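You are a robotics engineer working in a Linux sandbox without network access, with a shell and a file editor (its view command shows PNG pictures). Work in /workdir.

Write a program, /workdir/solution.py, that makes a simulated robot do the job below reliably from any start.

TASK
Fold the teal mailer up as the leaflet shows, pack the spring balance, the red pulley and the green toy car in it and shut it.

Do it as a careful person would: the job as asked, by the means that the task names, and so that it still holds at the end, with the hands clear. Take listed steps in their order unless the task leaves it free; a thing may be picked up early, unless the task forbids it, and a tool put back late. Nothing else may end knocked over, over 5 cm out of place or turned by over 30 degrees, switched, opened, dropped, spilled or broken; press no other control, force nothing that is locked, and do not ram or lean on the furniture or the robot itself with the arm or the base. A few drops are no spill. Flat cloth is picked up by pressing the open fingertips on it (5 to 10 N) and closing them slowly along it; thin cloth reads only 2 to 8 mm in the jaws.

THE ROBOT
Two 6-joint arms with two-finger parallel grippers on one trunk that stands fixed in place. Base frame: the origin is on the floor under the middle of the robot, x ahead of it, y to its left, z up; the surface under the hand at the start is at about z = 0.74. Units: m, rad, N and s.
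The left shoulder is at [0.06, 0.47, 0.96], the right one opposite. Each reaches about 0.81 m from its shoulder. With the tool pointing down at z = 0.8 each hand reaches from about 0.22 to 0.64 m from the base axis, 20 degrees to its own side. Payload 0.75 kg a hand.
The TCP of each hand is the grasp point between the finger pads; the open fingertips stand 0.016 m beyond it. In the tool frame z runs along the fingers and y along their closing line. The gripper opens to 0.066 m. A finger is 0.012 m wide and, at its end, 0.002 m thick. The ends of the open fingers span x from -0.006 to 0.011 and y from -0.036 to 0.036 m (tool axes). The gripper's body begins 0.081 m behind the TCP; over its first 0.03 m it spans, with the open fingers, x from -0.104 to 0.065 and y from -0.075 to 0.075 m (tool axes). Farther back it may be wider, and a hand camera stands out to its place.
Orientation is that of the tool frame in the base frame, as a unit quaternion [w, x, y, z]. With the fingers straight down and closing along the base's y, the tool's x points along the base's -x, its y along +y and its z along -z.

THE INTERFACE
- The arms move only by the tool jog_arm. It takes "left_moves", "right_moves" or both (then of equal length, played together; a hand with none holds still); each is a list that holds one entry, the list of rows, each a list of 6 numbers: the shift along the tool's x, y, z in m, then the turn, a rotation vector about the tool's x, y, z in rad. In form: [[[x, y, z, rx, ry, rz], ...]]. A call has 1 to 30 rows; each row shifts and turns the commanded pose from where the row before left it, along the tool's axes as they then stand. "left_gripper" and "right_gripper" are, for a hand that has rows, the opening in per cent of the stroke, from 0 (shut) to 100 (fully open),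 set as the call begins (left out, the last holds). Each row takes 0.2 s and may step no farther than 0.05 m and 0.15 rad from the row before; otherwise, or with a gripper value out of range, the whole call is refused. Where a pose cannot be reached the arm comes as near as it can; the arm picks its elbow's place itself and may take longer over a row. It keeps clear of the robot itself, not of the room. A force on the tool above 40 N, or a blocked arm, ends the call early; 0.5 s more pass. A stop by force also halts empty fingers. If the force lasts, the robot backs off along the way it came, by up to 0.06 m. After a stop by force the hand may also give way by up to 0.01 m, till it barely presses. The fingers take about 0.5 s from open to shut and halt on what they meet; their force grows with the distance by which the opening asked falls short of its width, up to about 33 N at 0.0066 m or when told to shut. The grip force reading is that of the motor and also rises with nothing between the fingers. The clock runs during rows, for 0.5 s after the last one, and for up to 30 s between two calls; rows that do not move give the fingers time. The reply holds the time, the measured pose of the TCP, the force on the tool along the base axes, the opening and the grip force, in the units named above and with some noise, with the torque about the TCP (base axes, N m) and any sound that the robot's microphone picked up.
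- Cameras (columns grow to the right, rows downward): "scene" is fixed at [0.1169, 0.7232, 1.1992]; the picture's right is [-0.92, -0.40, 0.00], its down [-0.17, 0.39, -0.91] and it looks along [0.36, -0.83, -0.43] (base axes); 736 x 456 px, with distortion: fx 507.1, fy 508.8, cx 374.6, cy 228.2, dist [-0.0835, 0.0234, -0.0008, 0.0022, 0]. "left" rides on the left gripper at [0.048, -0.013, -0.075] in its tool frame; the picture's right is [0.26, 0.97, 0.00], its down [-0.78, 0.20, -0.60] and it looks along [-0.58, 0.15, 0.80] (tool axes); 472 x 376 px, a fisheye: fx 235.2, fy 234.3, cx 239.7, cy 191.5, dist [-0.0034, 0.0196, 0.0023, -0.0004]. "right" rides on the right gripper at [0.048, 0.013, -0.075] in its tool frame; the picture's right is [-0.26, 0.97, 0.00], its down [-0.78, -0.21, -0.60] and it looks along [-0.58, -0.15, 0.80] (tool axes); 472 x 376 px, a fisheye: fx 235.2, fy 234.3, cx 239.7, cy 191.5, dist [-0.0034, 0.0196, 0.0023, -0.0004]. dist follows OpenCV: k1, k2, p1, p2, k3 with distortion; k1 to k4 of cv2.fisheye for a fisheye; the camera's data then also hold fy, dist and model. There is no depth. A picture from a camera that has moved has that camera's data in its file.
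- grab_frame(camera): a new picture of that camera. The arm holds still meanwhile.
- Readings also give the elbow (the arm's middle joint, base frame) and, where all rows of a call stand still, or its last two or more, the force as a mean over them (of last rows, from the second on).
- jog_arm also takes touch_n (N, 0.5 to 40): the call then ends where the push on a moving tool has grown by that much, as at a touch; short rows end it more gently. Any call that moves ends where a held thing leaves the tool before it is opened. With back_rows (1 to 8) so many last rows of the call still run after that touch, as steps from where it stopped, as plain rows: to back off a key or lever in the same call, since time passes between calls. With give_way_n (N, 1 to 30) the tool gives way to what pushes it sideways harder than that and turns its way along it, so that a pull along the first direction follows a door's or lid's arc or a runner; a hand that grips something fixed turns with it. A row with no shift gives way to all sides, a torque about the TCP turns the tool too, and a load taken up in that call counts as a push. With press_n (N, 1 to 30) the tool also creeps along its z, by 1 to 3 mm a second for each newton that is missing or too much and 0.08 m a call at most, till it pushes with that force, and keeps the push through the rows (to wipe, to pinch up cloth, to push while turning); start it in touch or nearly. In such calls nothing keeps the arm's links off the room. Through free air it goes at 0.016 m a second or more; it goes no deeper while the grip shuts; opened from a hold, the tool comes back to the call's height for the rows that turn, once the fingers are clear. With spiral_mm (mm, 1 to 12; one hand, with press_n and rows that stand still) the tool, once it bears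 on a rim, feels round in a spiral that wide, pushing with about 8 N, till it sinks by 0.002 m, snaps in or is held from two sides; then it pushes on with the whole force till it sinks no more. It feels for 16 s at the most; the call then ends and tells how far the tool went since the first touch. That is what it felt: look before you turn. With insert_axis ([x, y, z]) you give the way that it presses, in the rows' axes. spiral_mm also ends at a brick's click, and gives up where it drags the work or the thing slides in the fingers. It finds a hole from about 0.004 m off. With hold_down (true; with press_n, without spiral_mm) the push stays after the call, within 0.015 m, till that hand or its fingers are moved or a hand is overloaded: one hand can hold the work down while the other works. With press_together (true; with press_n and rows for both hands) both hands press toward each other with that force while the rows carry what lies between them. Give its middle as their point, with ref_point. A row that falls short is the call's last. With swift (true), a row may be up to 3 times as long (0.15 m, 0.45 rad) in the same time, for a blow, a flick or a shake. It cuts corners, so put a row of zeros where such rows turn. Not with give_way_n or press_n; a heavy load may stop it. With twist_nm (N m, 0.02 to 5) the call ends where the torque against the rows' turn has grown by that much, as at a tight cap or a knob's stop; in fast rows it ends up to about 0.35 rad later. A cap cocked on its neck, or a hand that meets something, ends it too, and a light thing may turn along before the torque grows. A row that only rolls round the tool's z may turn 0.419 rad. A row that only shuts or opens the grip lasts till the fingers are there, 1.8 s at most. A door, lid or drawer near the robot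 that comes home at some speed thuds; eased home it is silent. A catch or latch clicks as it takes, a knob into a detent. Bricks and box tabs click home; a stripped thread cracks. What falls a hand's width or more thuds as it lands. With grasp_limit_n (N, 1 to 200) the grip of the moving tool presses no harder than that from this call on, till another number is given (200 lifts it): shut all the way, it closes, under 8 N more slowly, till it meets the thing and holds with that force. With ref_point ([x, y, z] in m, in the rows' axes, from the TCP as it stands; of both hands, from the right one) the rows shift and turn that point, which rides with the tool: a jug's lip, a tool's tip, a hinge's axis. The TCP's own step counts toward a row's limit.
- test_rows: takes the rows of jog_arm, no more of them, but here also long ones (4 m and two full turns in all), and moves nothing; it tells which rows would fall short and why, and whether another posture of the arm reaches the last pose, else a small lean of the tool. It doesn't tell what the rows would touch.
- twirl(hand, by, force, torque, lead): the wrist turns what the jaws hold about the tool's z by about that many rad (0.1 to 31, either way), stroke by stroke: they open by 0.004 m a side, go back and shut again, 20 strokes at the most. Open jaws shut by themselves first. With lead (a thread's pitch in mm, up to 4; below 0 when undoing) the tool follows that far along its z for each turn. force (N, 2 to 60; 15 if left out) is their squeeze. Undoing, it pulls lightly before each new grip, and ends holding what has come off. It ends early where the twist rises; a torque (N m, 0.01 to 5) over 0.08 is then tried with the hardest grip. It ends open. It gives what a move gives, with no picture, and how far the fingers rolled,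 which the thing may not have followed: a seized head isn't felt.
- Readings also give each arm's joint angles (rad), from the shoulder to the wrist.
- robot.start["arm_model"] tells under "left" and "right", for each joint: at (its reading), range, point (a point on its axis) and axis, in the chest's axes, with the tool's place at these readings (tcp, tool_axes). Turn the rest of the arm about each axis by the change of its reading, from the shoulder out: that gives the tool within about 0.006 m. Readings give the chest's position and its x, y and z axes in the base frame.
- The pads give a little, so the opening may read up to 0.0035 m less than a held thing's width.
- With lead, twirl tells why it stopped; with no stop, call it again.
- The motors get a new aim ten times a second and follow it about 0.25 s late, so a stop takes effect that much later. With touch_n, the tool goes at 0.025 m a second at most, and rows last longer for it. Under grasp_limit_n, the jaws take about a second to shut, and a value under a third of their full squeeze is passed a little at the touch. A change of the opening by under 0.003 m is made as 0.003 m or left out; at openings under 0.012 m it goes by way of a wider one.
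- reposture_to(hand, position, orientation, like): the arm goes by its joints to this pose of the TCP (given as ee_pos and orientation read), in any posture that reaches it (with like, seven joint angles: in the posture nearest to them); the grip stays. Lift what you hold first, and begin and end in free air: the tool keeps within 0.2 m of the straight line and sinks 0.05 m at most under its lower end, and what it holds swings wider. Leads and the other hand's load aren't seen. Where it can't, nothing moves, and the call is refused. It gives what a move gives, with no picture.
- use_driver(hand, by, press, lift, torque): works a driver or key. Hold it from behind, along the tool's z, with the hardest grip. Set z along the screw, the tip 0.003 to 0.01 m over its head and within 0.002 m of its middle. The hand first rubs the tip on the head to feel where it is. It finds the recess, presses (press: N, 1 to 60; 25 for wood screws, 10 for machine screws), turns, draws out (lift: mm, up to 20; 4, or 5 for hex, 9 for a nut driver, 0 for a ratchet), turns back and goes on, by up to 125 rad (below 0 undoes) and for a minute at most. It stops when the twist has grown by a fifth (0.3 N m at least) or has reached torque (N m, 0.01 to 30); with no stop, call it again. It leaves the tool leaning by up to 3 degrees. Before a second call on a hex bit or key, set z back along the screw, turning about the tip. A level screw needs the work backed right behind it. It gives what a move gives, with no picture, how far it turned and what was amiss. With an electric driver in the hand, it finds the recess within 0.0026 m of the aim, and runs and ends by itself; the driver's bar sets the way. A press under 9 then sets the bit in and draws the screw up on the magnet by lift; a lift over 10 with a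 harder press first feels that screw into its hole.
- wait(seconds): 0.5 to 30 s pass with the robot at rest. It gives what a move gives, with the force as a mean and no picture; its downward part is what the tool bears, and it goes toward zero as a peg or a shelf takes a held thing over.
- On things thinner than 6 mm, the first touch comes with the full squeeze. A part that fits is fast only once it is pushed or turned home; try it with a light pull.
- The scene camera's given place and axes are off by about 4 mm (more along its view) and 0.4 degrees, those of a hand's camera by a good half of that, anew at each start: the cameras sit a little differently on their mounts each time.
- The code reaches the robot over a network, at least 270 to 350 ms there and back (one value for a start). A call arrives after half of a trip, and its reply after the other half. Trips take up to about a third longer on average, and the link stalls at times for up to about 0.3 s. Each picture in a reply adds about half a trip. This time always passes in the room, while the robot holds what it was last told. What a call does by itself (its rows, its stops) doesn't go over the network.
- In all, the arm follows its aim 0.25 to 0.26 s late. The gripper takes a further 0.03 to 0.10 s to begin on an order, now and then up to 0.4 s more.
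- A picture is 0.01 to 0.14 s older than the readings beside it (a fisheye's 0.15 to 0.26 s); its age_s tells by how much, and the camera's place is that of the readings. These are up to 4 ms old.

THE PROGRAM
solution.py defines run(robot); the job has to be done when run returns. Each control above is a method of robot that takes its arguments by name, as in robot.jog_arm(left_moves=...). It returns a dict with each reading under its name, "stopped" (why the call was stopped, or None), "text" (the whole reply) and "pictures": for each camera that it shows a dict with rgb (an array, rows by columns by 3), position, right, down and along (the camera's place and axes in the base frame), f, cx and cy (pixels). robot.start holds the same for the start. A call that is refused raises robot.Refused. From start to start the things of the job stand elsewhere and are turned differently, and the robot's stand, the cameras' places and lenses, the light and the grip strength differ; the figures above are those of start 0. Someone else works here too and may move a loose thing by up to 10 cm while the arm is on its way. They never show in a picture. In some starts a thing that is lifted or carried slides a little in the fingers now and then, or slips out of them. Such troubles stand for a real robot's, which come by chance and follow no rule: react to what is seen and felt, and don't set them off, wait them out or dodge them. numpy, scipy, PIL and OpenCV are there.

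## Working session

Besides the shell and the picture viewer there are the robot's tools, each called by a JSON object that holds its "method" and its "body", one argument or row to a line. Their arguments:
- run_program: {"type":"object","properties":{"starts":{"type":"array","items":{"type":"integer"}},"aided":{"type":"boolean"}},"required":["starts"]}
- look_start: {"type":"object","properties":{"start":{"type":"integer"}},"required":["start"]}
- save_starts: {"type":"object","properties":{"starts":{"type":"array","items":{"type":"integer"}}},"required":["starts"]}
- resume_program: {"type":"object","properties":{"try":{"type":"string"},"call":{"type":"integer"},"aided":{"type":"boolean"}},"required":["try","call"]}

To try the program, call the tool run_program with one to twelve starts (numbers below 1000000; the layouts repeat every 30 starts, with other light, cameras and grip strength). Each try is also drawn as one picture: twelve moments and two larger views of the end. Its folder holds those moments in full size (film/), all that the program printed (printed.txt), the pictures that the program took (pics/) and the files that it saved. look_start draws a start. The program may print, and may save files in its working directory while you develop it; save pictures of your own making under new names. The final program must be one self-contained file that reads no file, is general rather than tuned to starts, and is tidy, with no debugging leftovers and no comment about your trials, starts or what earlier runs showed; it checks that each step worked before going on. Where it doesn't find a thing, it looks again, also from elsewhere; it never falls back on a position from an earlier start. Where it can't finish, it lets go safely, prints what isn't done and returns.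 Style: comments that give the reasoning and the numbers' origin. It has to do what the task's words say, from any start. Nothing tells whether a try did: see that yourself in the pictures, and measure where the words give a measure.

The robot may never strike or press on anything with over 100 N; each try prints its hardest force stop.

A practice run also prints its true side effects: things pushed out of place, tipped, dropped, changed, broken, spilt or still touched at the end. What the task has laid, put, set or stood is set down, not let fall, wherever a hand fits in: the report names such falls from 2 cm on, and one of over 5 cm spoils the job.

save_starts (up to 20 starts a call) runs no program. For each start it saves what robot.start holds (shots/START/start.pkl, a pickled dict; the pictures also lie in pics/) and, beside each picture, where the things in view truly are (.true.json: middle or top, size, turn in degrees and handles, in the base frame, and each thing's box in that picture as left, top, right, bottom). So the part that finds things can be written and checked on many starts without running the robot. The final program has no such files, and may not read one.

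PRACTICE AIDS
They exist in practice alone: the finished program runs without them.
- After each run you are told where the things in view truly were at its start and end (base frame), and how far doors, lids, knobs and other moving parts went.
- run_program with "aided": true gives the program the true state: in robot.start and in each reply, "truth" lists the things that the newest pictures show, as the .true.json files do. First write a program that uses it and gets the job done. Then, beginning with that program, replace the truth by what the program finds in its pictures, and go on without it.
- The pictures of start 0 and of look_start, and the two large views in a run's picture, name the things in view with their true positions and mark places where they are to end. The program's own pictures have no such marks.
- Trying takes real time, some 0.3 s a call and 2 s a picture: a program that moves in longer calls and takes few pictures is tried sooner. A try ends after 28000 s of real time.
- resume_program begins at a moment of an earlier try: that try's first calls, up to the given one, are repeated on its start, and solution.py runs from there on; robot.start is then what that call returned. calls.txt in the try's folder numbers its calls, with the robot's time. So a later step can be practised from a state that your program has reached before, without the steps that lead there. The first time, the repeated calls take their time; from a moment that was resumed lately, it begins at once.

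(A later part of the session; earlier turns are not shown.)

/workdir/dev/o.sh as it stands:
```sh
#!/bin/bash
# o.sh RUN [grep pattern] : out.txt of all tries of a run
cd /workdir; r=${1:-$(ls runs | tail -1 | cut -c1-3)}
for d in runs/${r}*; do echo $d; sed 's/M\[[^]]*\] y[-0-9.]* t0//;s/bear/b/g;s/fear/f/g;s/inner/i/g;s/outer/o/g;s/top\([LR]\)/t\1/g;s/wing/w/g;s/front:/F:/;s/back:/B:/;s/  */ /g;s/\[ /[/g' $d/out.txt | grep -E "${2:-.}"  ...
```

{"method": "run_program", "body": {
  "starts": [7,14,18,5,9,26],
  "aided": true
}}

```text
start 7: the program ran to its end; ended at 1312 s after 644 calls; force stops 5, the hardest at 64 N; side effects: none; picture: runs/059_start7/film.png
truly, at the start (base frame, m): teal mailer middle [0.337, 0.187, 0.741], turned -73.0 degrees; spring balance middle [0.419, -0.317, 0.77], turned 125.0 degrees; teal mailer inside top [0.341, 0.188, 0.743], turned -73.0 degrees; red pulley middle [0.363, -0.359, 0.77], turned 125.0 degrees; green toy car middle [0.478, -0.279, 0.774], turned 125.0 degrees; teal mailer right outer wall middle [0.372, 0.074, 0.741], turned to -0.0 degrees (shut 90.0, open 0.0); teal mailer right front ear middle [0.291, 0.059, 0.741], turned to -0.0 degrees (shut 90.0, open 0.0); teal mailer right wall top middle [0.382, 0.043, 0.741], turned to 0.0 degrees (shut 90.0, open 0.0); teal mailer right inner wall middle [0.391, 0.012, 0.741], turned to 0.0 degrees (shut 90.0, open 0.0); teal mailer front wall middle [0.258, 0.162, 0.741], turned to 0.0 degrees (shut 90.0, open 0.0); teal mailer right back ear middle [0.448, 0.107, 0.741], turned to 0.0 degrees (shut 90.0, open 0.0); teal mailer back wall middle [0.417, 0.212, 0.741], turned to -0.0 degrees (shut 90.0, open 0.0); teal mailer right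 lid wing middle [0.525, 0.142, 0.741], turned to 0.0 degrees (shut 90.0, open 0.0); teal mailer left front ear middle [0.227, 0.267, 0.741], turned to -0.0 degrees (shut 90.0, open 0.0); teal mailer left outer wall middle [0.303, 0.3, 0.741], turned to -0.0 degrees (shut 90.0, open 0.0); goods board middle [0.421, -0.319, 0.754], turned 125.0 degrees
truly, at the end (base frame, m): teal mailer middle [0.323, 0.007, 0.741], turned -95.0 degrees; spring balance middle [0.419, -0.317, 0.77], turned 125.0 degrees; teal mailer inside top [0.327, 0.007, 0.743], turned -95.0 degrees; red pulley middle [0.363, -0.359, 0.77], turned 125.0 degrees; green toy car middle [0.478, -0.279, 0.774], turned 125.0 degrees; teal mailer right lid wing middle [0.37, -0.096, 0.853], turned to 1.3 degrees (shut 90.0, open 0.0); teal mailer tuck flap middle [0.383, 0.002, 0.931], turned to -1.2 degrees (shut 90.0, open 0.0); teal mailer left lid wing middle [0.389, 0.1, 0.853], turned to 1.1 degrees (shut 90.0, open 0.0); teal mailer left inner wall middle [0.333, 0.111, 0.816], turned to 13.9 degrees (shut 90.0, open 0.0); teal mailer lid middle [0.38, 0.002, 0.853], turned to 0.0 degrees (shut 90.0, open 0.0); teal mailer right wall top middle [0.315, -0.078, 0.801], turned to 90.1 degrees (shut 90.0, open 0.0); teal mailer left wall top middle [0.335, 0.13, 0.791], turned to 63.5 degrees (shut 90.0, open 0.0); teal mailer right outer wall middle [0.315, -0.081, 0.771], turned to 89.5 degrees (shut 90.0, open 0.0); teal mailer right inner wall middle [0.316, -0.074, 0.772], turned to 89.2 degrees (shut 90.0, open 0.0); teal mailer right front ear middle [0.284, -0.075, 0.77], turned to 89.5 degrees (shut 90.0, open 0.0); teal mailer left outer wall middle [0.333, 0.114, 0.765], turned to 51.5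 degrees (shut 90.0, open 0.0)
truly, parts that move: teal mailer right outer wall turns from 90 (shut) to 0 (open) degrees: -0 at the start, -8.9 to 92.6 on the way, 89.5 at the end; teal mailer right front ear turns from 90 (shut) to 0 (open) degrees: -0 at the start, -6.1 to 154 on the way, 89.5 at the end; teal mailer right wall top turns from 90 (shut) to 0 (open) degrees: 0 at the start, -0.3 to 90.2 on the way, 90.1 at the end; teal mailer right inner wall turns from 90 (shut) to 0 (open) degrees: 0 at the start, 0 to 110.8 on the way, 89.2 at the end; teal mailer front wall turns from 90 (shut) to 0 (open) degrees: 0 at the start, -0.1 to 139 on the way, 88.3 at the end; teal mailer right back ear turns from 90 (shut) to 0 (open) degrees: 0 at the start, -7.9 to 142.3 on the way, 89.5 at the end; teal mailer back wall turns from 90 (shut) to 0 (open) degrees: -0 at the start, -0.1 to 91 on the way, 88.4 at the end; teal mailer right lid wing turns from 90 (shut) to 0 (open) degrees: 0 at the start, 0 to 8.7 on the way, 1.3 at the end
Error work:832 < side:857 < sideL:861 < stages:953 < main:965 <run_path>.Stuck: roll outerL

start 14: the program ran to its end; ended at 504 s after 219 calls; force stops 1, the hardest at 44 N; side effects: kit box is still touched; kit box front is still touched; picture: runs/059_start14/film.png
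truly, at the start (base frame, m): teal mailer middle [0.307, 0.131, 0.741], turned -95.0 degrees; spring balance middle [0.464, -0.216, 0.77], turned -24.0 degrees; teal mailer inside top [0.311, 0.131, 0.743], turned -95.0 degrees; red pulley middle [0.49, -0.151, 0.77], turned -24.0 degrees; green toy car middle [0.433, -0.279, 0.774], turned -24.0 degrees; green car rear left wheel middle [0.416, -0.26, 0.768], turned to 0.0 degrees (shut 0.0, open 360.0); green car front left wheel middle [0.458, -0.279, 0.768], turned to 0.0 degrees (shut 0.0, open 360.0); teal mailer back wall middle [0.391, 0.123, 0.741], turned to -0.0 degrees (shut 90.0, open 0.0); teal mailer front wall middle [0.224, 0.138, 0.741], turned to 0.0 degrees (shut 90.0, open 0.0); goods board middle [0.461, -0.215, 0.754], turned -24.0 degrees; teal mailer right outer wall middle [0.297, 0.013, 0.741], turned to -0.0 degrees (shut 90.0, open 0.0); teal mailer right back ear middle [0.379, 0.015, 0.741], turned to 0.0 degrees (shut 90.0, open 0.0); teal mailer left outer wall middle [0.318, 0.248, 0.741], turned to -0.0 degrees (shut 90.0, open 0.0); teal mailer left back ear middle [0.399, 0.232, 0.741], turned to 0.0 degrees (shut 90.0, open 0.0); teal mailer lid middle [0.472, 0.116, 0.741], turned to -0.0 degrees (shut 90.0, open 0.0); teal mailer right front ear middle [0.216, 0.03, 0.741], turned to -0.0 degrees (shut 90.0, open 0.0)
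truly, at the end (base frame, m): teal mailer middle [0.337, 0.054, 0.741], turned -136.0 degrees; spring balance middle [0.464, -0.216, 0.77], turned -24.0 degrees; teal mailer inside top [0.339, 0.052, 0.743], turned -136.0 degrees; teal mailer front wall middle [0.296, 0.097, 0.77], turned to 82.0 degrees (shut 90.0, open 0.0); teal mailer left front ear middle [0.379, 0.165, 0.77], turned to 18.0 degrees (shut 90.0, open 0.0); teal mailer back wall middle [0.379, 0.01, 0.77], turned to 74.8 degrees (shut 90.0, open 0.0); teal mailer left outer wall middle [0.422, 0.136, 0.742], turned to 0.0 degrees (shut 90.0, open 0.0); teal mailer right front ear middle [0.218, 0.022, 0.769], turned to -1.4 degrees (shut 90.0, open 0.0); teal mailer right outer wall middle [0.251, -0.027, 0.742], turned to 0.0 degrees (shut 90.0, open 0.0); teal mailer left back ear middle [0.459, 0.084, 0.768], turned to -5.0 degrees (shut 90.0, open 0.0); teal mailer left wall top middle [0.446, 0.159, 0.742], turned to 0.2 degrees (shut 90.0, open 0.0); teal mailer lid middle [0.394, -0.006, 0.849], turned to 0.2 degrees (shut 90.0, open 0.0); teal mailer right back ear middle [0.301, -0.065, 0.769], turned to -1.1 degrees (shut 90.0, open 0.0); teal mailer right wall top middle [0.227, -0.05, 0.742], turned to -0.2 degrees (shut 90.0, open 0.0); teal mailer left inner wall middle [0.469, 0.181, 0.742], turned to 0.1 degrees (shut 90.0, open 0.0); teal mailer left lid wing middle [0.465, 0.063, 0.85], turned to 1.3 degrees (shut 90.0, open 0.0)
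truly, parts that move: green car rear left wheel turns from 0 (shut) to 360 (open) degrees: 0 at the start, 0 to 0 on the way, 0 at the end; green car front left wheel turns from 0 (shut) to 360 (open) degrees: 0 at the start, 0 to 0 on the way, 0 at the end; teal mailer back wall turns from 90 (shut) to 0 (open) degrees: -0 at the start, -0.1 to 89.2 on the way, 74.8 at the end; teal mailer front wall turns from 90 (shut) to 0 (open) degrees: 0 at the start, 0 to 139.1 on the way, 82 at the end; teal mailer right outer wall turns from 90 (shut) to 0 (open) degrees: -0 at the start, -7.1 to 2.7 on the way, 0 at the end; teal mailer right back ear turns from 90 (shut) to 0 (open) degrees: 0 at the start, -9.4 to 0.7 on the way, -1.1 at the end; teal mailer left outer wall turns from 90 (shut) to 0 (open) degrees: -0 at the start, -0 to 1.9 on the way, 0 at the end; teal mailer left back ear turns from 90 (shut) to 0 (open) degrees: 0 at the start, -29.3 to 41.3 on the way, -5 at the end
Error work:832 < ears:845 < stages:953 < main:965 < run:929 <run_path>.Stuck: fearL

start 18: the program ran to its end; ended at 1306 s after 641 calls; force stops 5, the hardest at 49 N; side effects: none; picture: runs/059_start18/film.png
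truly, at the start (base frame, m): teal mailer middle [0.361, 0.218, 0.741], turned -105.0 degrees; spring balance middle [0.391, -0.142, 0.77], turned -35.0 degrees; teal mailer inside top [0.365, 0.217, 0.743], turned -105.0 degrees; red pulley middle [0.429, -0.083, 0.77], turned -35.0 degrees; green toy car middle [0.349, -0.198, 0.774], turned -35.0 degrees; green car rear left wheel middle [0.336, -0.177, 0.768], turned to 0.0 degrees (shut 0.0, open 360.0); goods board middle [0.388, -0.14, 0.754], turned -35.0 degrees; green car front left wheel middle [0.374, -0.203, 0.768], turned to 0.0 degrees (shut 0.0, open 360.0); teal mailer front wall middle [0.281, 0.24, 0.741], turned to 0.0 degrees (shut 90.0, open 0.0); teal mailer back wall middle [0.442, 0.197, 0.741], turned to -0.0 degrees (shut 90.0, open 0.0); teal mailer left outer wall middle [0.392, 0.332, 0.741], turned to -0.0 degrees (shut 90.0, open 0.0); teal mailer right inner wall middle [0.313, 0.042, 0.741], turned to 0.0 degrees (shut 90.0, open 0.0); teal mailer left front ear middle [0.31, 0.345, 0.741], turned to -0.0 degrees (shut 90.0, open 0.0); teal mailer right outer wall middle [0.33, 0.105, 0.741], turned to -0.0 degrees (shut 90.0, open 0.0); teal mailer right front ear middle [0.253, 0.135, 0.741], turned to -0.0 degrees (shut 90.0, open 0.0); teal mailer left back ear middle [0.469, 0.302, 0.741], turned to 0.0 degrees (shut 90.0, open 0.0)
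truly, at the end (base frame, m): teal mailer middle [0.341, 0.136, 0.741], turned -92.0 degrees; spring balance middle [0.395, -0.13, 0.77], turned -38.0 degrees; teal mailer inside top [0.345, 0.136, 0.743], turned -92.0 degrees; red pulley middle [0.426, -0.077, 0.77], turned -26.0 degrees; green toy car middle [0.348, -0.183, 0.774], turned -38.0 degrees; teal mailer left lid wing middle [0.416, 0.232, 0.852], turned to 1.2 degrees (shut 90.0, open 0.0); teal mailer right lid wing middle [0.408, 0.035, 0.852], turned to 1.4 degrees (shut 90.0, open 0.0); teal mailer tuck flap middle [0.425, 0.133, 0.929], turned to -0.0 degrees (shut 90.0, open 0.0); teal mailer right inner wall middle [0.338, 0.039, 0.811], turned to 36.5 degrees (shut 90.0, open 0.0); teal mailer right wall top middle [0.337, 0.014, 0.792], turned to 56.7 degrees (shut 90.0, open 0.0); teal mailer lid middle [0.412, 0.134, 0.852], turned to -1.1 degrees (shut 90.0, open 0.0); teal mailer left back ear middle [0.379, 0.222, 0.773], turned to 86.0 degrees (shut 90.0, open 0.0); teal mailer right back ear middle [0.373, 0.05, 0.773], turned to 89.0 degrees (shut 90.0, open 0.0); teal mailer right outer wall middle [0.337, 0.03, 0.765], turned to 53.4 degrees (shut 90.0, open 0.0); teal mailer left front ear middle [0.311, 0.222, 0.772], turned to 91.2 degrees (shut 90.0, open 0.0); teal mailer right front ear middle [0.304, 0.051, 0.772], turned to 85.3 degrees (shut 90.0, open 0.0)
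truly, parts that move: green car rear left wheel turns from 0 (shut) to 360 (open) degrees: 0 at the start, 0 to 0 on the way, 0 at the end; green car front left wheel turns from 0 (shut) to 360 (open) degrees: 0 at the start, 0 to 0 on the way, 0 at the end; teal mailer front wall turns from 90 (shut) to 0 (open) degrees: 0 at the start, -0.2 to 139.3 on the way, 83.3 at the end; teal mailer back wall turns from 90 (shut) to 0 (open) degrees: -0 at the start, -0.1 to 91.7 on the way, 81.6 at the end; teal mailer left outer wall turns from 90 (shut) to 0 (open) degrees: -0 at the start, -0.1 to 1.4 on the way, 0.3 at the end; teal mailer right inner wall turns from 90 (shut) to 0 (open) degrees: 0 at the start, -0.1 to 121.2 on the way, 36.5 at the end; teal mailer left front ear turns from 90 (shut) to 0 (open) degrees: -0 at the start, -29.2 to 153 on the way, 91.2 at the end; teal mailer right outer wall turns from 90 (shut) to 0 (open) degrees: -0 at the start, -5.5 to 93.2 on the way, 53.4 at the end
Error work:832 < side:857 < sideR:860 < stages:953 < main:965 <run_path>.Stuck: roll outerR

start 5: the program ran to its end; ended at 963 s after 470 calls; force stops 1, the hardest at 51 N; side effects: kit box is still touched; kit box front is still touched; picture: runs/059_start5/film.png
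truly, at the start (base frame, m): teal mailer middle [0.409, 0.173, 0.741], turned -78.0 degrees; spring balance middle [0.548, -0.241, 0.77], turned 135.0 degrees; teal mailer inside top [0.413, 0.174, 0.743], turned -78.0 degrees; red pulley middle [0.501, -0.292, 0.77], turned 135.0 degrees; green toy car middle [0.6, -0.193, 0.774], turned 135.0 degrees; teal mailer front wall middle [0.328, 0.156, 0.741], turned to 0.0 degrees (shut 90.0, open 0.0); teal mailer right front ear middle [0.352, 0.05, 0.741], turned to -0.0 degrees (shut 90.0, open 0.0); teal mailer left front ear middle [0.307, 0.262, 0.741], turned to -0.0 degrees (shut 90.0, open 0.0); teal mailer right outer wall middle [0.434, 0.057, 0.741], turned to -0.0 degrees (shut 90.0, open 0.0); teal mailer left outer wall middle [0.385, 0.288, 0.741], turned to -0.0 degrees (shut 90.0, open 0.0); teal mailer right wall top middle [0.441, 0.025, 0.741], turned to 0.0 degrees (shut 90.0, open 0.0); teal mailer back wall middle [0.491, 0.19, 0.741], turned to -0.0 degrees (shut 90.0, open 0.0); teal mailer right inner wall middle [0.448, -0.006, 0.741], turned to 0.0 degrees (shut 90.0, open 0.0); teal mailer left wall top middle [0.378, 0.32, 0.741], turned to 0.0 degrees (shut 90.0, open 0.0); teal mailer right back ear middle [0.512, 0.084, 0.741], turned to 0.0 degrees (shut 90.0, open 0.0); teal mailer left back ear middle [0.467, 0.296, 0.741], turned to 0.0 degrees (shut 90.0, open 0.0)
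truly, at the end (base frame, m): teal mailer middle [0.349, 0.123, 0.741], turned -92.0 degrees; spring balance middle [0.548, -0.241, 0.77], turned 135.0 degrees; teal mailer inside top [0.353, 0.122, 0.743], turned -92.0 degrees; red pulley middle [0.501, -0.292, 0.77], turned 135.0 degrees; green toy car middle [0.6, -0.193, 0.774], turned 135.0 degrees; teal mailer front wall middle [0.292, 0.125, 0.771], turned to 83.9 degrees (shut 90.0, open 0.0); teal mailer right front ear middle [0.312, 0.036, 0.772], turned to 83.8 degrees (shut 90.0, open 0.0); teal mailer right back ear middle [0.381, 0.031, 0.773], turned to 76.3 degrees (shut 90.0, open 0.0); teal mailer right outer wall middle [0.345, 0.005, 0.742], turned to 0.0 degrees (shut 90.0, open 0.0); teal mailer back wall middle [0.408, 0.12, 0.771], turned to 80.3 degrees (shut 90.0, open 0.0); teal mailer right wall top middle [0.343, -0.028, 0.742], turned to 6.0 degrees (shut 90.0, open 0.0); teal mailer left front ear middle [0.319, 0.209, 0.772], turned to 90.5 degrees (shut 90.0, open 0.0); teal mailer left back ear middle [0.387, 0.207, 0.773], turned to 86.9 degrees (shut 90.0, open 0.0); teal mailer lid middle [0.421, 0.12, 0.852], turned to 0.9 degrees (shut 90.0, open 0.0); teal mailer right lid wing middle [0.417, 0.021, 0.852], turned to 1.4 degrees (shut 90.0, open 0.0); teal mailer right inner wall middle [0.342, -0.06, 0.745], turned to 0.3 degrees (shut 90.0, open 0.0)
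truly, parts that move: teal mailer front wall turns from 90 (shut) to 0 (open) degrees: 0 at the start, -0.1 to 139.1 on the way, 83.9 at the end; teal mailer right front ear turns from 90 (shut) to 0 (open) degrees: -0 at the start, -6.2 to 141 on the way, 83.8 at the end; teal mailer left front ear turns from 90 (shut) to 0 (open) degrees: -0 at the start, -30.5 to 151.8 on the way, 90.5 at the end; teal mailer right outer wall turns from 90 (shut) to 0 (open) degrees: -0 at the start, -9 to 14 on the way, 0 at the end; teal mailer left outer wall turns from 90 (shut) to 0 (open) degrees: -0 at the start, -0 to 2.4 on the way, 0 at the end; teal mailer right wall top turns from 90 (shut) to 0 (open) degrees: 0 at the start, -0.3 to 19.1 on the way, 6 at the end; teal mailer back wall turns from 90 (shut) to 0 (open) degrees: -0 at the start, -0 to 91.5 on the way, 80.3 at the end; teal mailer right inner wall turns from 90 (shut) to 0 (open) degrees: 0 at the start, -0.1 to 14.8 on the way, 0.3 at the end
Error work:832 < lift_and_raise:851 < work:828 < side:852 < sideR:860 <run_path>.Stuck: lift innerR

start 9: the program ran to its end; ended at 970 s after 475 calls; force stops 0; side effects: none; picture: runs/059_start9/film.png
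truly, at the start (base frame, m): teal mailer middle [0.358, 0.17, 0.741], turned -107.0 degrees; spring balance middle [0.381, -0.272, 0.77], turned -32.0 degrees; teal mailer inside top [0.362, 0.168, 0.743], turned -107.0 degrees; red pulley middle [0.416, -0.211, 0.77], turned -32.0 degrees; green toy car middle [0.342, -0.33, 0.774], turned -32.0 degrees; green car front left wheel middle [0.367, -0.333, 0.768], turned to 0.0 degrees (shut 0.0, open 360.0); green car rear left wheel middle [0.328, -0.309, 0.768], turned to 0.0 degrees (shut 0.0, open 360.0); teal mailer right outer wall middle [0.325, 0.057, 0.741], turned to -0.0 degrees (shut 90.0, open 0.0); teal mailer right wall top middle [0.315, 0.025, 0.741], turned to 0.0 degrees (shut 90.0, open 0.0); goods board middle [0.379, -0.27, 0.754], turned -32.0 degrees; teal mailer right back ear middle [0.406, 0.042, 0.741], turned to 0.0 degrees (shut 90.0, open 0.0); teal mailer right front ear middle [0.249, 0.089, 0.741], turned to -0.0 degrees (shut 90.0, open 0.0); teal mailer right inner wall middle [0.306, -0.006, 0.741], turned to 0.0 degrees (shut 90.0, open 0.0); teal mailer back wall middle [0.439, 0.146, 0.741], turned to -0.0 degrees (shut 90.0, open 0.0); teal mailer front wall middle [0.279, 0.193, 0.741], turned to 0.0 degrees (shut 90.0, open 0.0); teal mailer right lid wing middle [0.489, 0.028, 0.741], turned to 0.0 degrees (shut 90.0, open 0.0)
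truly, at the end (base frame, m): teal mailer middle [0.349, 0.087, 0.741], turned -89.0 degrees; spring balance middle [0.381, -0.272, 0.77], turned -32.0 degrees; teal mailer inside top [0.353, 0.087, 0.743], turned -89.0 degrees; red pulley middle [0.416, -0.211, 0.77], turned -32.0 degrees; green toy car middle [0.342, -0.33, 0.774], turned -32.0 degrees; teal mailer left lid wing middle [0.416, 0.187, 0.852], turned to 1.2 degrees (shut 90.0, open 0.0); teal mailer right lid wing middle [0.42, -0.01, 0.852], turned to 1.4 degrees (shut 90.0, open 0.0); teal mailer tuck flap middle [0.429, 0.089, 0.929], turned to -0.0 degrees (shut 90.0, open 0.0); teal mailer right inner wall middle [0.351, -0.011, 0.804], turned to 66.8 degrees (shut 90.0, open 0.0); teal mailer right wall top middle [0.351, -0.038, 0.791], turned to 41.5 degrees (shut 90.0, open 0.0); teal mailer lid middle [0.418, 0.089, 0.852], turned to 0.6 degrees (shut 90.0, open 0.0); teal mailer left back ear middle [0.382, 0.173, 0.773], turned to 89.3 degrees (shut 90.0, open 0.0); teal mailer left front ear middle [0.313, 0.173, 0.772], turned to 85.8 degrees (shut 90.0, open 0.0); teal mailer right back ear middle [0.386, -0.001, 0.773], turned to 81.0 degrees (shut 90.0, open 0.0); teal mailer right outer wall middle [0.351, -0.02, 0.765], turned to 51.0 degrees (shut 90.0, open 0.0); teal mailer right front ear middle [0.316, -0.002, 0.772], turned to 82.0 degrees (shut 90.0, open 0.0)
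truly, parts that move: green car front left wheel turns from 0 (shut) to 360 (open) degrees: 0 at the start, 0 to 0 on the way, 0 at the end; green car rear left wheel turns from 0 (shut) to 360 (open) degrees: 0 at the start, 0 to 0 on the way, 0 at the end; teal mailer right outer wall turns from 90 (shut) to 0 (open) degrees: -0 at the start, -9.7 to 92.2 on the way, 51 at the end; teal mailer right wall top turns from 90 (shut) to 0 (open) degrees: 0 at the start, -0.3 to 78.9 on the way, 41.5 at the end; teal mailer right back ear turns from 90 (shut) to 0 (open) degrees: 0 at the start, -8.1 to 143.9 on the way, 81 at the end; teal mailer right front ear turns from 90 (shut) to 0 (open) degrees: -0 at the start, -6.6 to 142.2 on the way, 82 at the end; teal mailer right inner wall turns from 90 (shut) to 0 (open) degrees: 0 at the start, 0 to 116.6 on the way, 66.8 at the end; teal mailer back wall turns from 90 (shut) to 0 (open) degrees: -0 at the start, -0 to 91.4 on the way, 81.7 at the end
Error work:832 < side:859 < sideR:860 < stages:953 < main:965 <run_path>.Stuck: tabs outerR

start 26: the program ran to its end; ended at 765 s after 357 calls; force stops 1, the hardest at 49 N; side effects: kit box is still touched; picture: runs/059_start26/film.png
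truly, at the start (base frame, m): teal mailer middle [0.367, 0.124, 0.741], turned -83.0 degrees; spring balance middle [0.486, -0.279, 0.77], turned -83.0 degrees; teal mailer inside top [0.371, 0.125, 0.743], turned -83.0 degrees; red pulley middle [0.555, -0.268, 0.77], turned -83.0 degrees; green toy car middle [0.416, -0.286, 0.774], turned -83.0 degrees; teal mailer front wall middle [0.284, 0.113, 0.741], turned to 0.0 degrees (shut 90.0, open 0.0); teal mailer right outer wall middle [0.382, 0.007, 0.741], turned to -0.0 degrees (shut 90.0, open 0.0); teal mailer right front ear middle [0.299, 0.006, 0.741], turned to -0.0 degrees (shut 90.0, open 0.0); teal mailer back wall middle [0.45, 0.135, 0.741], turned to -0.0 degrees (shut 90.0, open 0.0); teal mailer right wall top middle [0.386, -0.026, 0.741], turned to 0.0 degrees (shut 90.0, open 0.0); teal mailer right back ear middle [0.462, 0.027, 0.741], turned to 0.0 degrees (shut 90.0, open 0.0); goods board middle [0.486, -0.277, 0.754], turned -83.0 degrees; teal mailer left front ear middle [0.271, 0.221, 0.741], turned to -0.0 degrees (shut 90.0, open 0.0); teal mailer right inner wall middle [0.39, -0.058, 0.741], turned to 0.0 degrees (shut 90.0, open 0.0); teal mailer left outer wall middle [0.352, 0.241, 0.741], turned to -0.0 degrees (shut 90.0, open 0.0); teal mailer left back ear middle [0.434, 0.242, 0.741], turned to 0.0 degrees (shut 90.0, open 0.0)
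truly, at the end (base frame, m): teal mailer middle [0.334, 0.058, 0.741], turned -84.0 degrees; spring balance middle [0.486, -0.279, 0.77], turned -83.0 degrees; teal mailer inside top [0.338, 0.059, 0.743], turned -84.0 degrees; red pulley middle [0.555, -0.268, 0.77], turned -83.0 degrees; green toy car middle [0.416, -0.286, 0.774], turned -83.0 degrees; teal mailer front wall middle [0.273, 0.052, 0.77], turned to 75.8 degrees (shut 90.0, open 0.0); teal mailer left front ear middle [0.288, 0.139, 0.775], turned to 90.0 degrees (shut 90.0, open 0.0); teal mailer back wall middle [0.402, 0.065, 0.768], turned to 61.3 degrees (shut 90.0, open 0.0); teal mailer left back ear middle [0.372, 0.15, 0.778], turned to 84.8 degrees (shut 90.0, open 0.0); teal mailer left outer wall middle [0.322, 0.176, 0.742], turned to 0.0 degrees (shut 90.0, open 0.0); teal mailer left wall top middle [0.318, 0.208, 0.742], turned to 0.2 degrees (shut 90.0, open 0.0); teal mailer right front ear middle [0.284, -0.056, 0.769], turned to -0.7 degrees (shut 90.0, open 0.0); teal mailer right outer wall middle [0.346, -0.059, 0.742], turned to 0.0 degrees (shut 90.0, open 0.0); teal mailer lid middle [0.441, 0.07, 0.839], turned to -0.1 degrees (shut 90.0, open 0.0); teal mailer right back ear middle [0.413, -0.043, 0.766], turned to -1.5 degrees (shut 90.0, open 0.0); teal mailer left inner wall middle [0.315, 0.241, 0.742], turned to 0.1 degrees (shut 90.0, open 0.0)
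truly, parts that move: teal mailer front wall turns from 90 (shut) to 0 (open) degrees: 0 at the start, 0 to 138.7 on the way, 75.8 at the end; teal mailer right outer wall turns from 90 (shut) to 0 (open) degrees: -0 at the start, -8.2 to 3.1 on the way, 0 at the end; teal mailer right front ear turns from 90 (shut) to 0 (open) degrees: -0 at the start, -5.7 to 2.8 on the way, -0.7 at the end; teal mailer back wall turns from 90 (shut) to 0 (open) degrees: -0 at the start, -0 to 89.2 on the way, 61.3 at the end; teal mailer right wall top turns from 90 (shut) to 0 (open) degrees: 0 at the start, -0.3 to 2.4 on the way, 0 at the end; teal mailer right back ear turns from 90 (shut) to 0 (open) degrees: 0 at the start, -8.4 to 9.8 on the way, -1.5 at the end; teal mailer left front ear turns from 90 (shut) to 0 (open) degrees: -0 at the start, -30.4 to 150.7 on the way, 90 at the end; teal mailer right inner wall turns from 90 (shut) to 0 (open) degrees: 0 at the start, 0 to 3.7 on the way, 0.1 at the end
Error work:832 < ears:845 < stages:953 < main:965 < run:929 <run_path>.Stuck: bearR
```

```bash
cd /workdir; W=150 dev/o.sh 059 'OBS|setback|off [0-9]|work|tight|Error|clicks|heard' | sed 's/ the force on the tool passed its limit at//;s/(the readings.*//;s/ moved -\?[01] -\?[01] -\?0\.[0-9]//;s/ [0-9]*\/[0-9][0-9][0-9]*\b\( \|$\)/ /' | grep -v 'OBS held *$' | cut -c1-130
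```

```text
runs/059_start14
18 work [345. 149.4] misfit [0.4 0.4 0.3 0.5 0.9 0.4 1. 0.6 0.4]
41 off 36 5.8
66 off 1 0.7
93 OBS lift bL bL:19/-99
113 OBS back moved -2 1 0.6 B:83/82 bL:-6/-99
127 OBS lift fL fL:15/-99
153 OBS front moved 6 0 -1.7 F:83/-99 fL:-8/-7
163 OBS held moved -1 -3 0.3
165 setback fL stopped in row 3 (left hand): 44 N 
179 OBS fL moved 1 -2 -0.2 F:80/-99 fL:-7/-7
204 OBS fL moved 20 -44 -28.8 F:82/82 fL:-7/-7
219 OBS fL moved 6 -50 -16.8 ERR 1.5 -1.8 0.1 F:82/82 fL:18/18
Error work:832 < ears:845 < stages:953 < main:965 < run:929 <run_path>.Stuck: fL
runs/059_start18
18 work [345. 210.] misfit [0.5 0.3 0.7 0.3 0.4 0.4 0.4 0.4 0.7]
41 off 21 11.9
68 off 11 5.2
96 off 11 4.4
120 off 3 1.7
149 OBS lift bL moved 0 -3 -0.4 bL:13/-99
169 OBS back moved -3 1 0.4 B:82/81 bL:-7/-99
179 setback lift fL stopped in row 4 (left hand): 40 N 
191 OBS lift fL fL:1/-99
218 OBS lift fL moved 2 -7 1.8 fL:0/-99
235 OBS lift fL moved -4 -10 -0.7 fL:-0/-99
244 setback lift fL stopped in row 4 (left hand): 40 N 
256 OBS lift fL fL:-1/-99
267 OBS held moved -2 -5 -0.2
284 OBS lift fL moved -2 -10 0.7 fL:13/-99
310 OBS front moved -0 3 -0.1 F:84/-99 fL:-7/-6
323 OBS held moved -1 -4 0.2
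338 OBS fL moved -0 -2 -0.1 F:77/76 fL:94/92
361 OBS bL moved 2 3 -0.2 B:75/-99 bL:88/86
386 OBS bR B:74/74 bR:91/89
388 setback fR stopped in row 3 (right hand): 40 N 
401 OBS fR moved 1 2 -0.0 F:79/-99 fR:-0/1
412 OBS held moved 1 2 -0.2
427 OBS fR moved -1 3 -0.1 F:80/78 fR:80/79
446 OBS upright F:85/83 B:83/82
465 OBS lift iR moved 1 11 -0.9 iR:15/-99
487 OBS raise oR oR:48/48 tR:33/42 iR:25/-99
499 OBS drag moved 3 13 2.7 tR:28/42 iR:20/1
513 OBS held moved -0 3 -0.2
557 OBS roll oR moved -0 -2 0.0 F:83/-99 B:83/-99 lid:6/0 tuck:8/-0 wL:-9/1 fR:93/80 bR:91/84 oR:53/53 tR:49/39 iR:60/70 wR:-7/1
570 OBS held moved -1 2 0.1 fR:93/80 bR:92/84 iR:60/70
585 setback roll oR stopped in row 4 (right hand): 49 N 
599 OBS roll oR moved -0 2 0.2 F:84/-99 B:84/-99 lid:6/-1 tuck:16/-0 wL:-11/1 fR:90/81 bR:89/89 oR:54/53 tR:36/53 iR:70/42 wR:-10/
612 OBS held fR:90/81 iR:68/42
627 setback roll oR stopped in row 4 (right hand): 46 N 
641 OBS roll oR F:84/-99 B:84/-99 lid:5/-1 tuck:18/-0 wL:-11/1 fR:85/85 bR:83/89 oR:54/53 tR:31/57 iR:65/36 wR:-10/1
Error work:832 < side:857 < sideR:860 < stages:953 < main:965 <run_path>.Stuck: roll oR
runs/059_start26
18 work [345. 70.] misfit [0.3 0.3 1. 0.2 0.5 0.4 0.3 0.6 0.9]
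41 off 60 7.1
68 off 16 2.7
95 off 4 1.0
108 OBS held moved -2 -2 -0.2
124 OBS lift bL moved -1 -3 -0.3 bL:18/-99
144 OBS back moved -2 -0 0.2 B:82/82 bL:-7/-6
159 OBS lift fL fL:16/-99
164 setback front stopped in row 5 (left hand): 49 N 
176 OBS front F:1/-99 fL:15/-99
189 OBS held moved -1 -2 0.1
206 OBS lift fL moved -1 -5 0.8 fL:20/-99
232 OBS front moved -4 -1 -4.4 F:83/-99 fL:-7/-6
246 OBS held moved -1 -3 0.3
261 OBS fL moved 1 -3 0.6 F:76/76 fL:91/90
284 OBS bL moved -1 3 1.1 B:62/-99 lid:9/0 tuck:9/-0 bL:86/85
295 OBS held moved 2 1 -0.1
301 setback bR stopped in row 4 (right hand): the arm was blocked (hand on something outside); the commanded pose is now the measu
314 OBS bR moved 3 2 4.9 B:62/-99 bR:-2/-2
342 OBS bR moved -2 2 0.5 B:61/62 bR:-1/-1
357 OBS bR B:61/61 bR:-3/-2
Error work:832 < ears:845 < stages:953 < main:965 < run:929 <run_path>.Stuck: bR
runs/059_start5
18 work [345. 70.] misfit [0.7 0.3 0.6 0.2 0.4 0.4 0.6 0.3 0.7]
41 off 122 12.3
65 off 35 3.6
92 off 8 1.3
116 off 3 0.3
129 OBS held moved -1 -2 0.1
146 OBS lift bL moved -0 -3 -0.3 bL:14/-99
165 OBS back B:82/82 bL:-7/-99
182 OBS lift fL fL:18/-99
187 setback front stopped in row 5 (left hand): 51 N 
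199 OBS front F:1/-99 fL:12/-99
230 OBS lift fL moved -2 -2 0.3 fL:19/-99
257 OBS front moved 5 1 -1.1 F:83/-99 fL:-7/-6
271 OBS held moved -2 -3 0.4
286 OBS fL moved 1 -3 0.4 F:76/75 fL:93/91
309 OBS bL moved 1 3 -0.4 B:77/-99 bL:89/87
322 OBS held moved -2 3 -0.2
337 OBS bR moved -0 7 3.2 B:76/76 bR:78/76
352 OBS fR moved 5 6 -0.8 F:78/77 fR:85/84
371 OBS upright F:84/83 B:84/82
389 OBS lift iR moved 0 8 -0.5 iR:4/-99
410 OBS lift iR moved 1 12 -1.2 iR:4/-99
431 OBS lift iR moved 1 16 -1.1 iR:4/0
452 OBS lift iR moved 3 14 -1.4 iR:11/0
470 OBS lift iR tR:-0/6 iR:12/0
Error work:832 < lift_and_raise:851 < work:828 < side:852 < sideR:860 <run_path>.Stuck: lift iR
runs/059_start7
18 work [345. 70.] misfit [0.5 0.6 0.8 0.4 0.4 0.4 0.6 0.5 0.6]
41 off 117 16.3
65 off 11 3.7
89 off 3 1.0
118 OBS lift bL moved -1 -4 -0.2 bL:16/-99
137 OBS back B:82/82 bL:-5/-99
153 OBS lift fL moved 0 -3 0.9 fL:18/-99
158 setback front stopped in row 3 (left hand): 64 N 
170 OBS front F:-1/-99 fL:19/-99
182 OBS held moved -1 -2 -0.1
191 setback lift fL stopped in row 4 (left hand): 40 N 
203 OBS lift fL moved -2 -2 0.2 fL:19/-99
214 OBS held moved -2 -3 -0.2
219 setback front stopped in row 5 (left hand): 53 N 
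231 OBS front F:-1/-99 fL:19/-99
259 OBS lift fL moved -3 -2 0.5 fL:23/-99
285 OBS front moved 6 1 -2.2 F:83/-99 fL:-8/-7
299 OBS held moved -4 -4 0.2
314 OBS fL moved 5 -5 1.3 F:76/75 fL:93/91
337 OBS bL moved 1 3 -0.3 B:76/-99 bL:90/88
349 OBS held moved 0 2 -0.2
364 OBS bR moved -1 3 -0.1 B:77/77 bR:87/85
379 OBS fR moved 2 3 -0.5 F:77/76 fR:94/92
398 OBS upright F:84/83 B:83/82
417 OBS lift iR moved 2 3 0.3 iR:14/-99
439 OBS raise oR oR:44/44 tR:38/-99 iR:30/-99
463 ! heard: click, click
480 OBS roll oR moved -5 -6 2.9 F:89/-99 B:88/-99 fR:90/89 bR:90/89 oR:90/90 tR:72/90 iR:94/89
480 clicks 2
495 OBS held moved -1 -3 0.3
512 OBS lift iL moved 0 -3 0.4 iL:17/-99
534 OBS raise oL moved 3 -8 0.9 oL:39/40 tL:47/48 iL:13/-99
577 OBS roll oL moved -7 3 -5.2 F:89/-99 B:88/-99 fL:91/-99 bL:91/85 oL:53/52 tL:73/53 iL:37/59
591 OBS held moved -2 -5 0.4 fL:91/86 bL:91/85 iL:37/59
597 setback roll oL stopped in row 3 (left hand): 40 N 
610 OBS roll oL moved -2 -8 -4.5 F:89/-99 B:88/-99 fL:90/-99 bL:90/88 oL:53/52 tL:72/64 iL:39/14
625 OBS held moved -1 -4 0.3 iL:38/14
631 setback roll oL stopped in row 3 (left hand): 40 N 
644 OBS roll oL moved -4 -19 -2.3 F:89/-99 B:88/-99 fL:89/-99 bL:90/-99 oL:53/52 tL:73/64 iL:38/14
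Error work:832 < side:857 < sideL:861 < stages:953 < main:965 <run_path>.Stuck: roll oL
runs/059_start9
18 work [345. 105.9] misfit [0.7 0.4 0.6 0.4 0.5 0.6 0.5 0.8 0.8]
41 off 61 17.0
67 off 9 3.0
92 off 2 0.7
103 OBS held moved -1 -2 0.0
119 OBS lift bL moved 0 -3 -0.6 bL:19/-99
138 OBS back moved 0 2 -0.6 B:82/82 bL:-7/-99
155 OBS lift fL fL:17/-99
182 OBS front moved 4 2 -1.0 F:83/-99 fL:-7/-7
209 OBS fL moved 0 -2 -0.0 F:78/77 fL:87/86
232 OBS bL B:76/-99 bL:91/89
260 OBS bR moved -1 2 -0.2 B:76/76 bR:88/86
275 OBS fR moved 4 5 -1.0 F:79/77 fR:86/85
294 OBS upright F:85/83 B:84/82
314 OBS lift iR iR:31/-99
336 OBS raise oR oR:44/43 tR:38/-99 iR:22/-99
348 OBS drag moved 3 4 1.6 iR:20/14
403 OBS roll oR moved 6 4 2.8 F:83/-99 B:83/-99 fR:96/82 bR:92/82 oR:100/50 tR:104/44 iR:115/67
403 clicks 0
418 OBS held moved -3 3 -0.2 fR:90/82 bR:90/82 oR:89/50 iR:90/67
440 OBS tabs oR fR:90/82 bR:90/81 oR:90/50 tR:90/41 iR:90/67
453 OBS held moved -2 3 -0.3 fR:90/82 bR:90/81 oR:88/50 iR:90/67
475 OBS tabs oR fR:90/82 bR:90/81 oR:91/51 tR:90/42 iR:90/67
Error work:832 < side:859 < sideR:860 < stages:953 < main:965 <run_path>.Stuck: tabs oR
```

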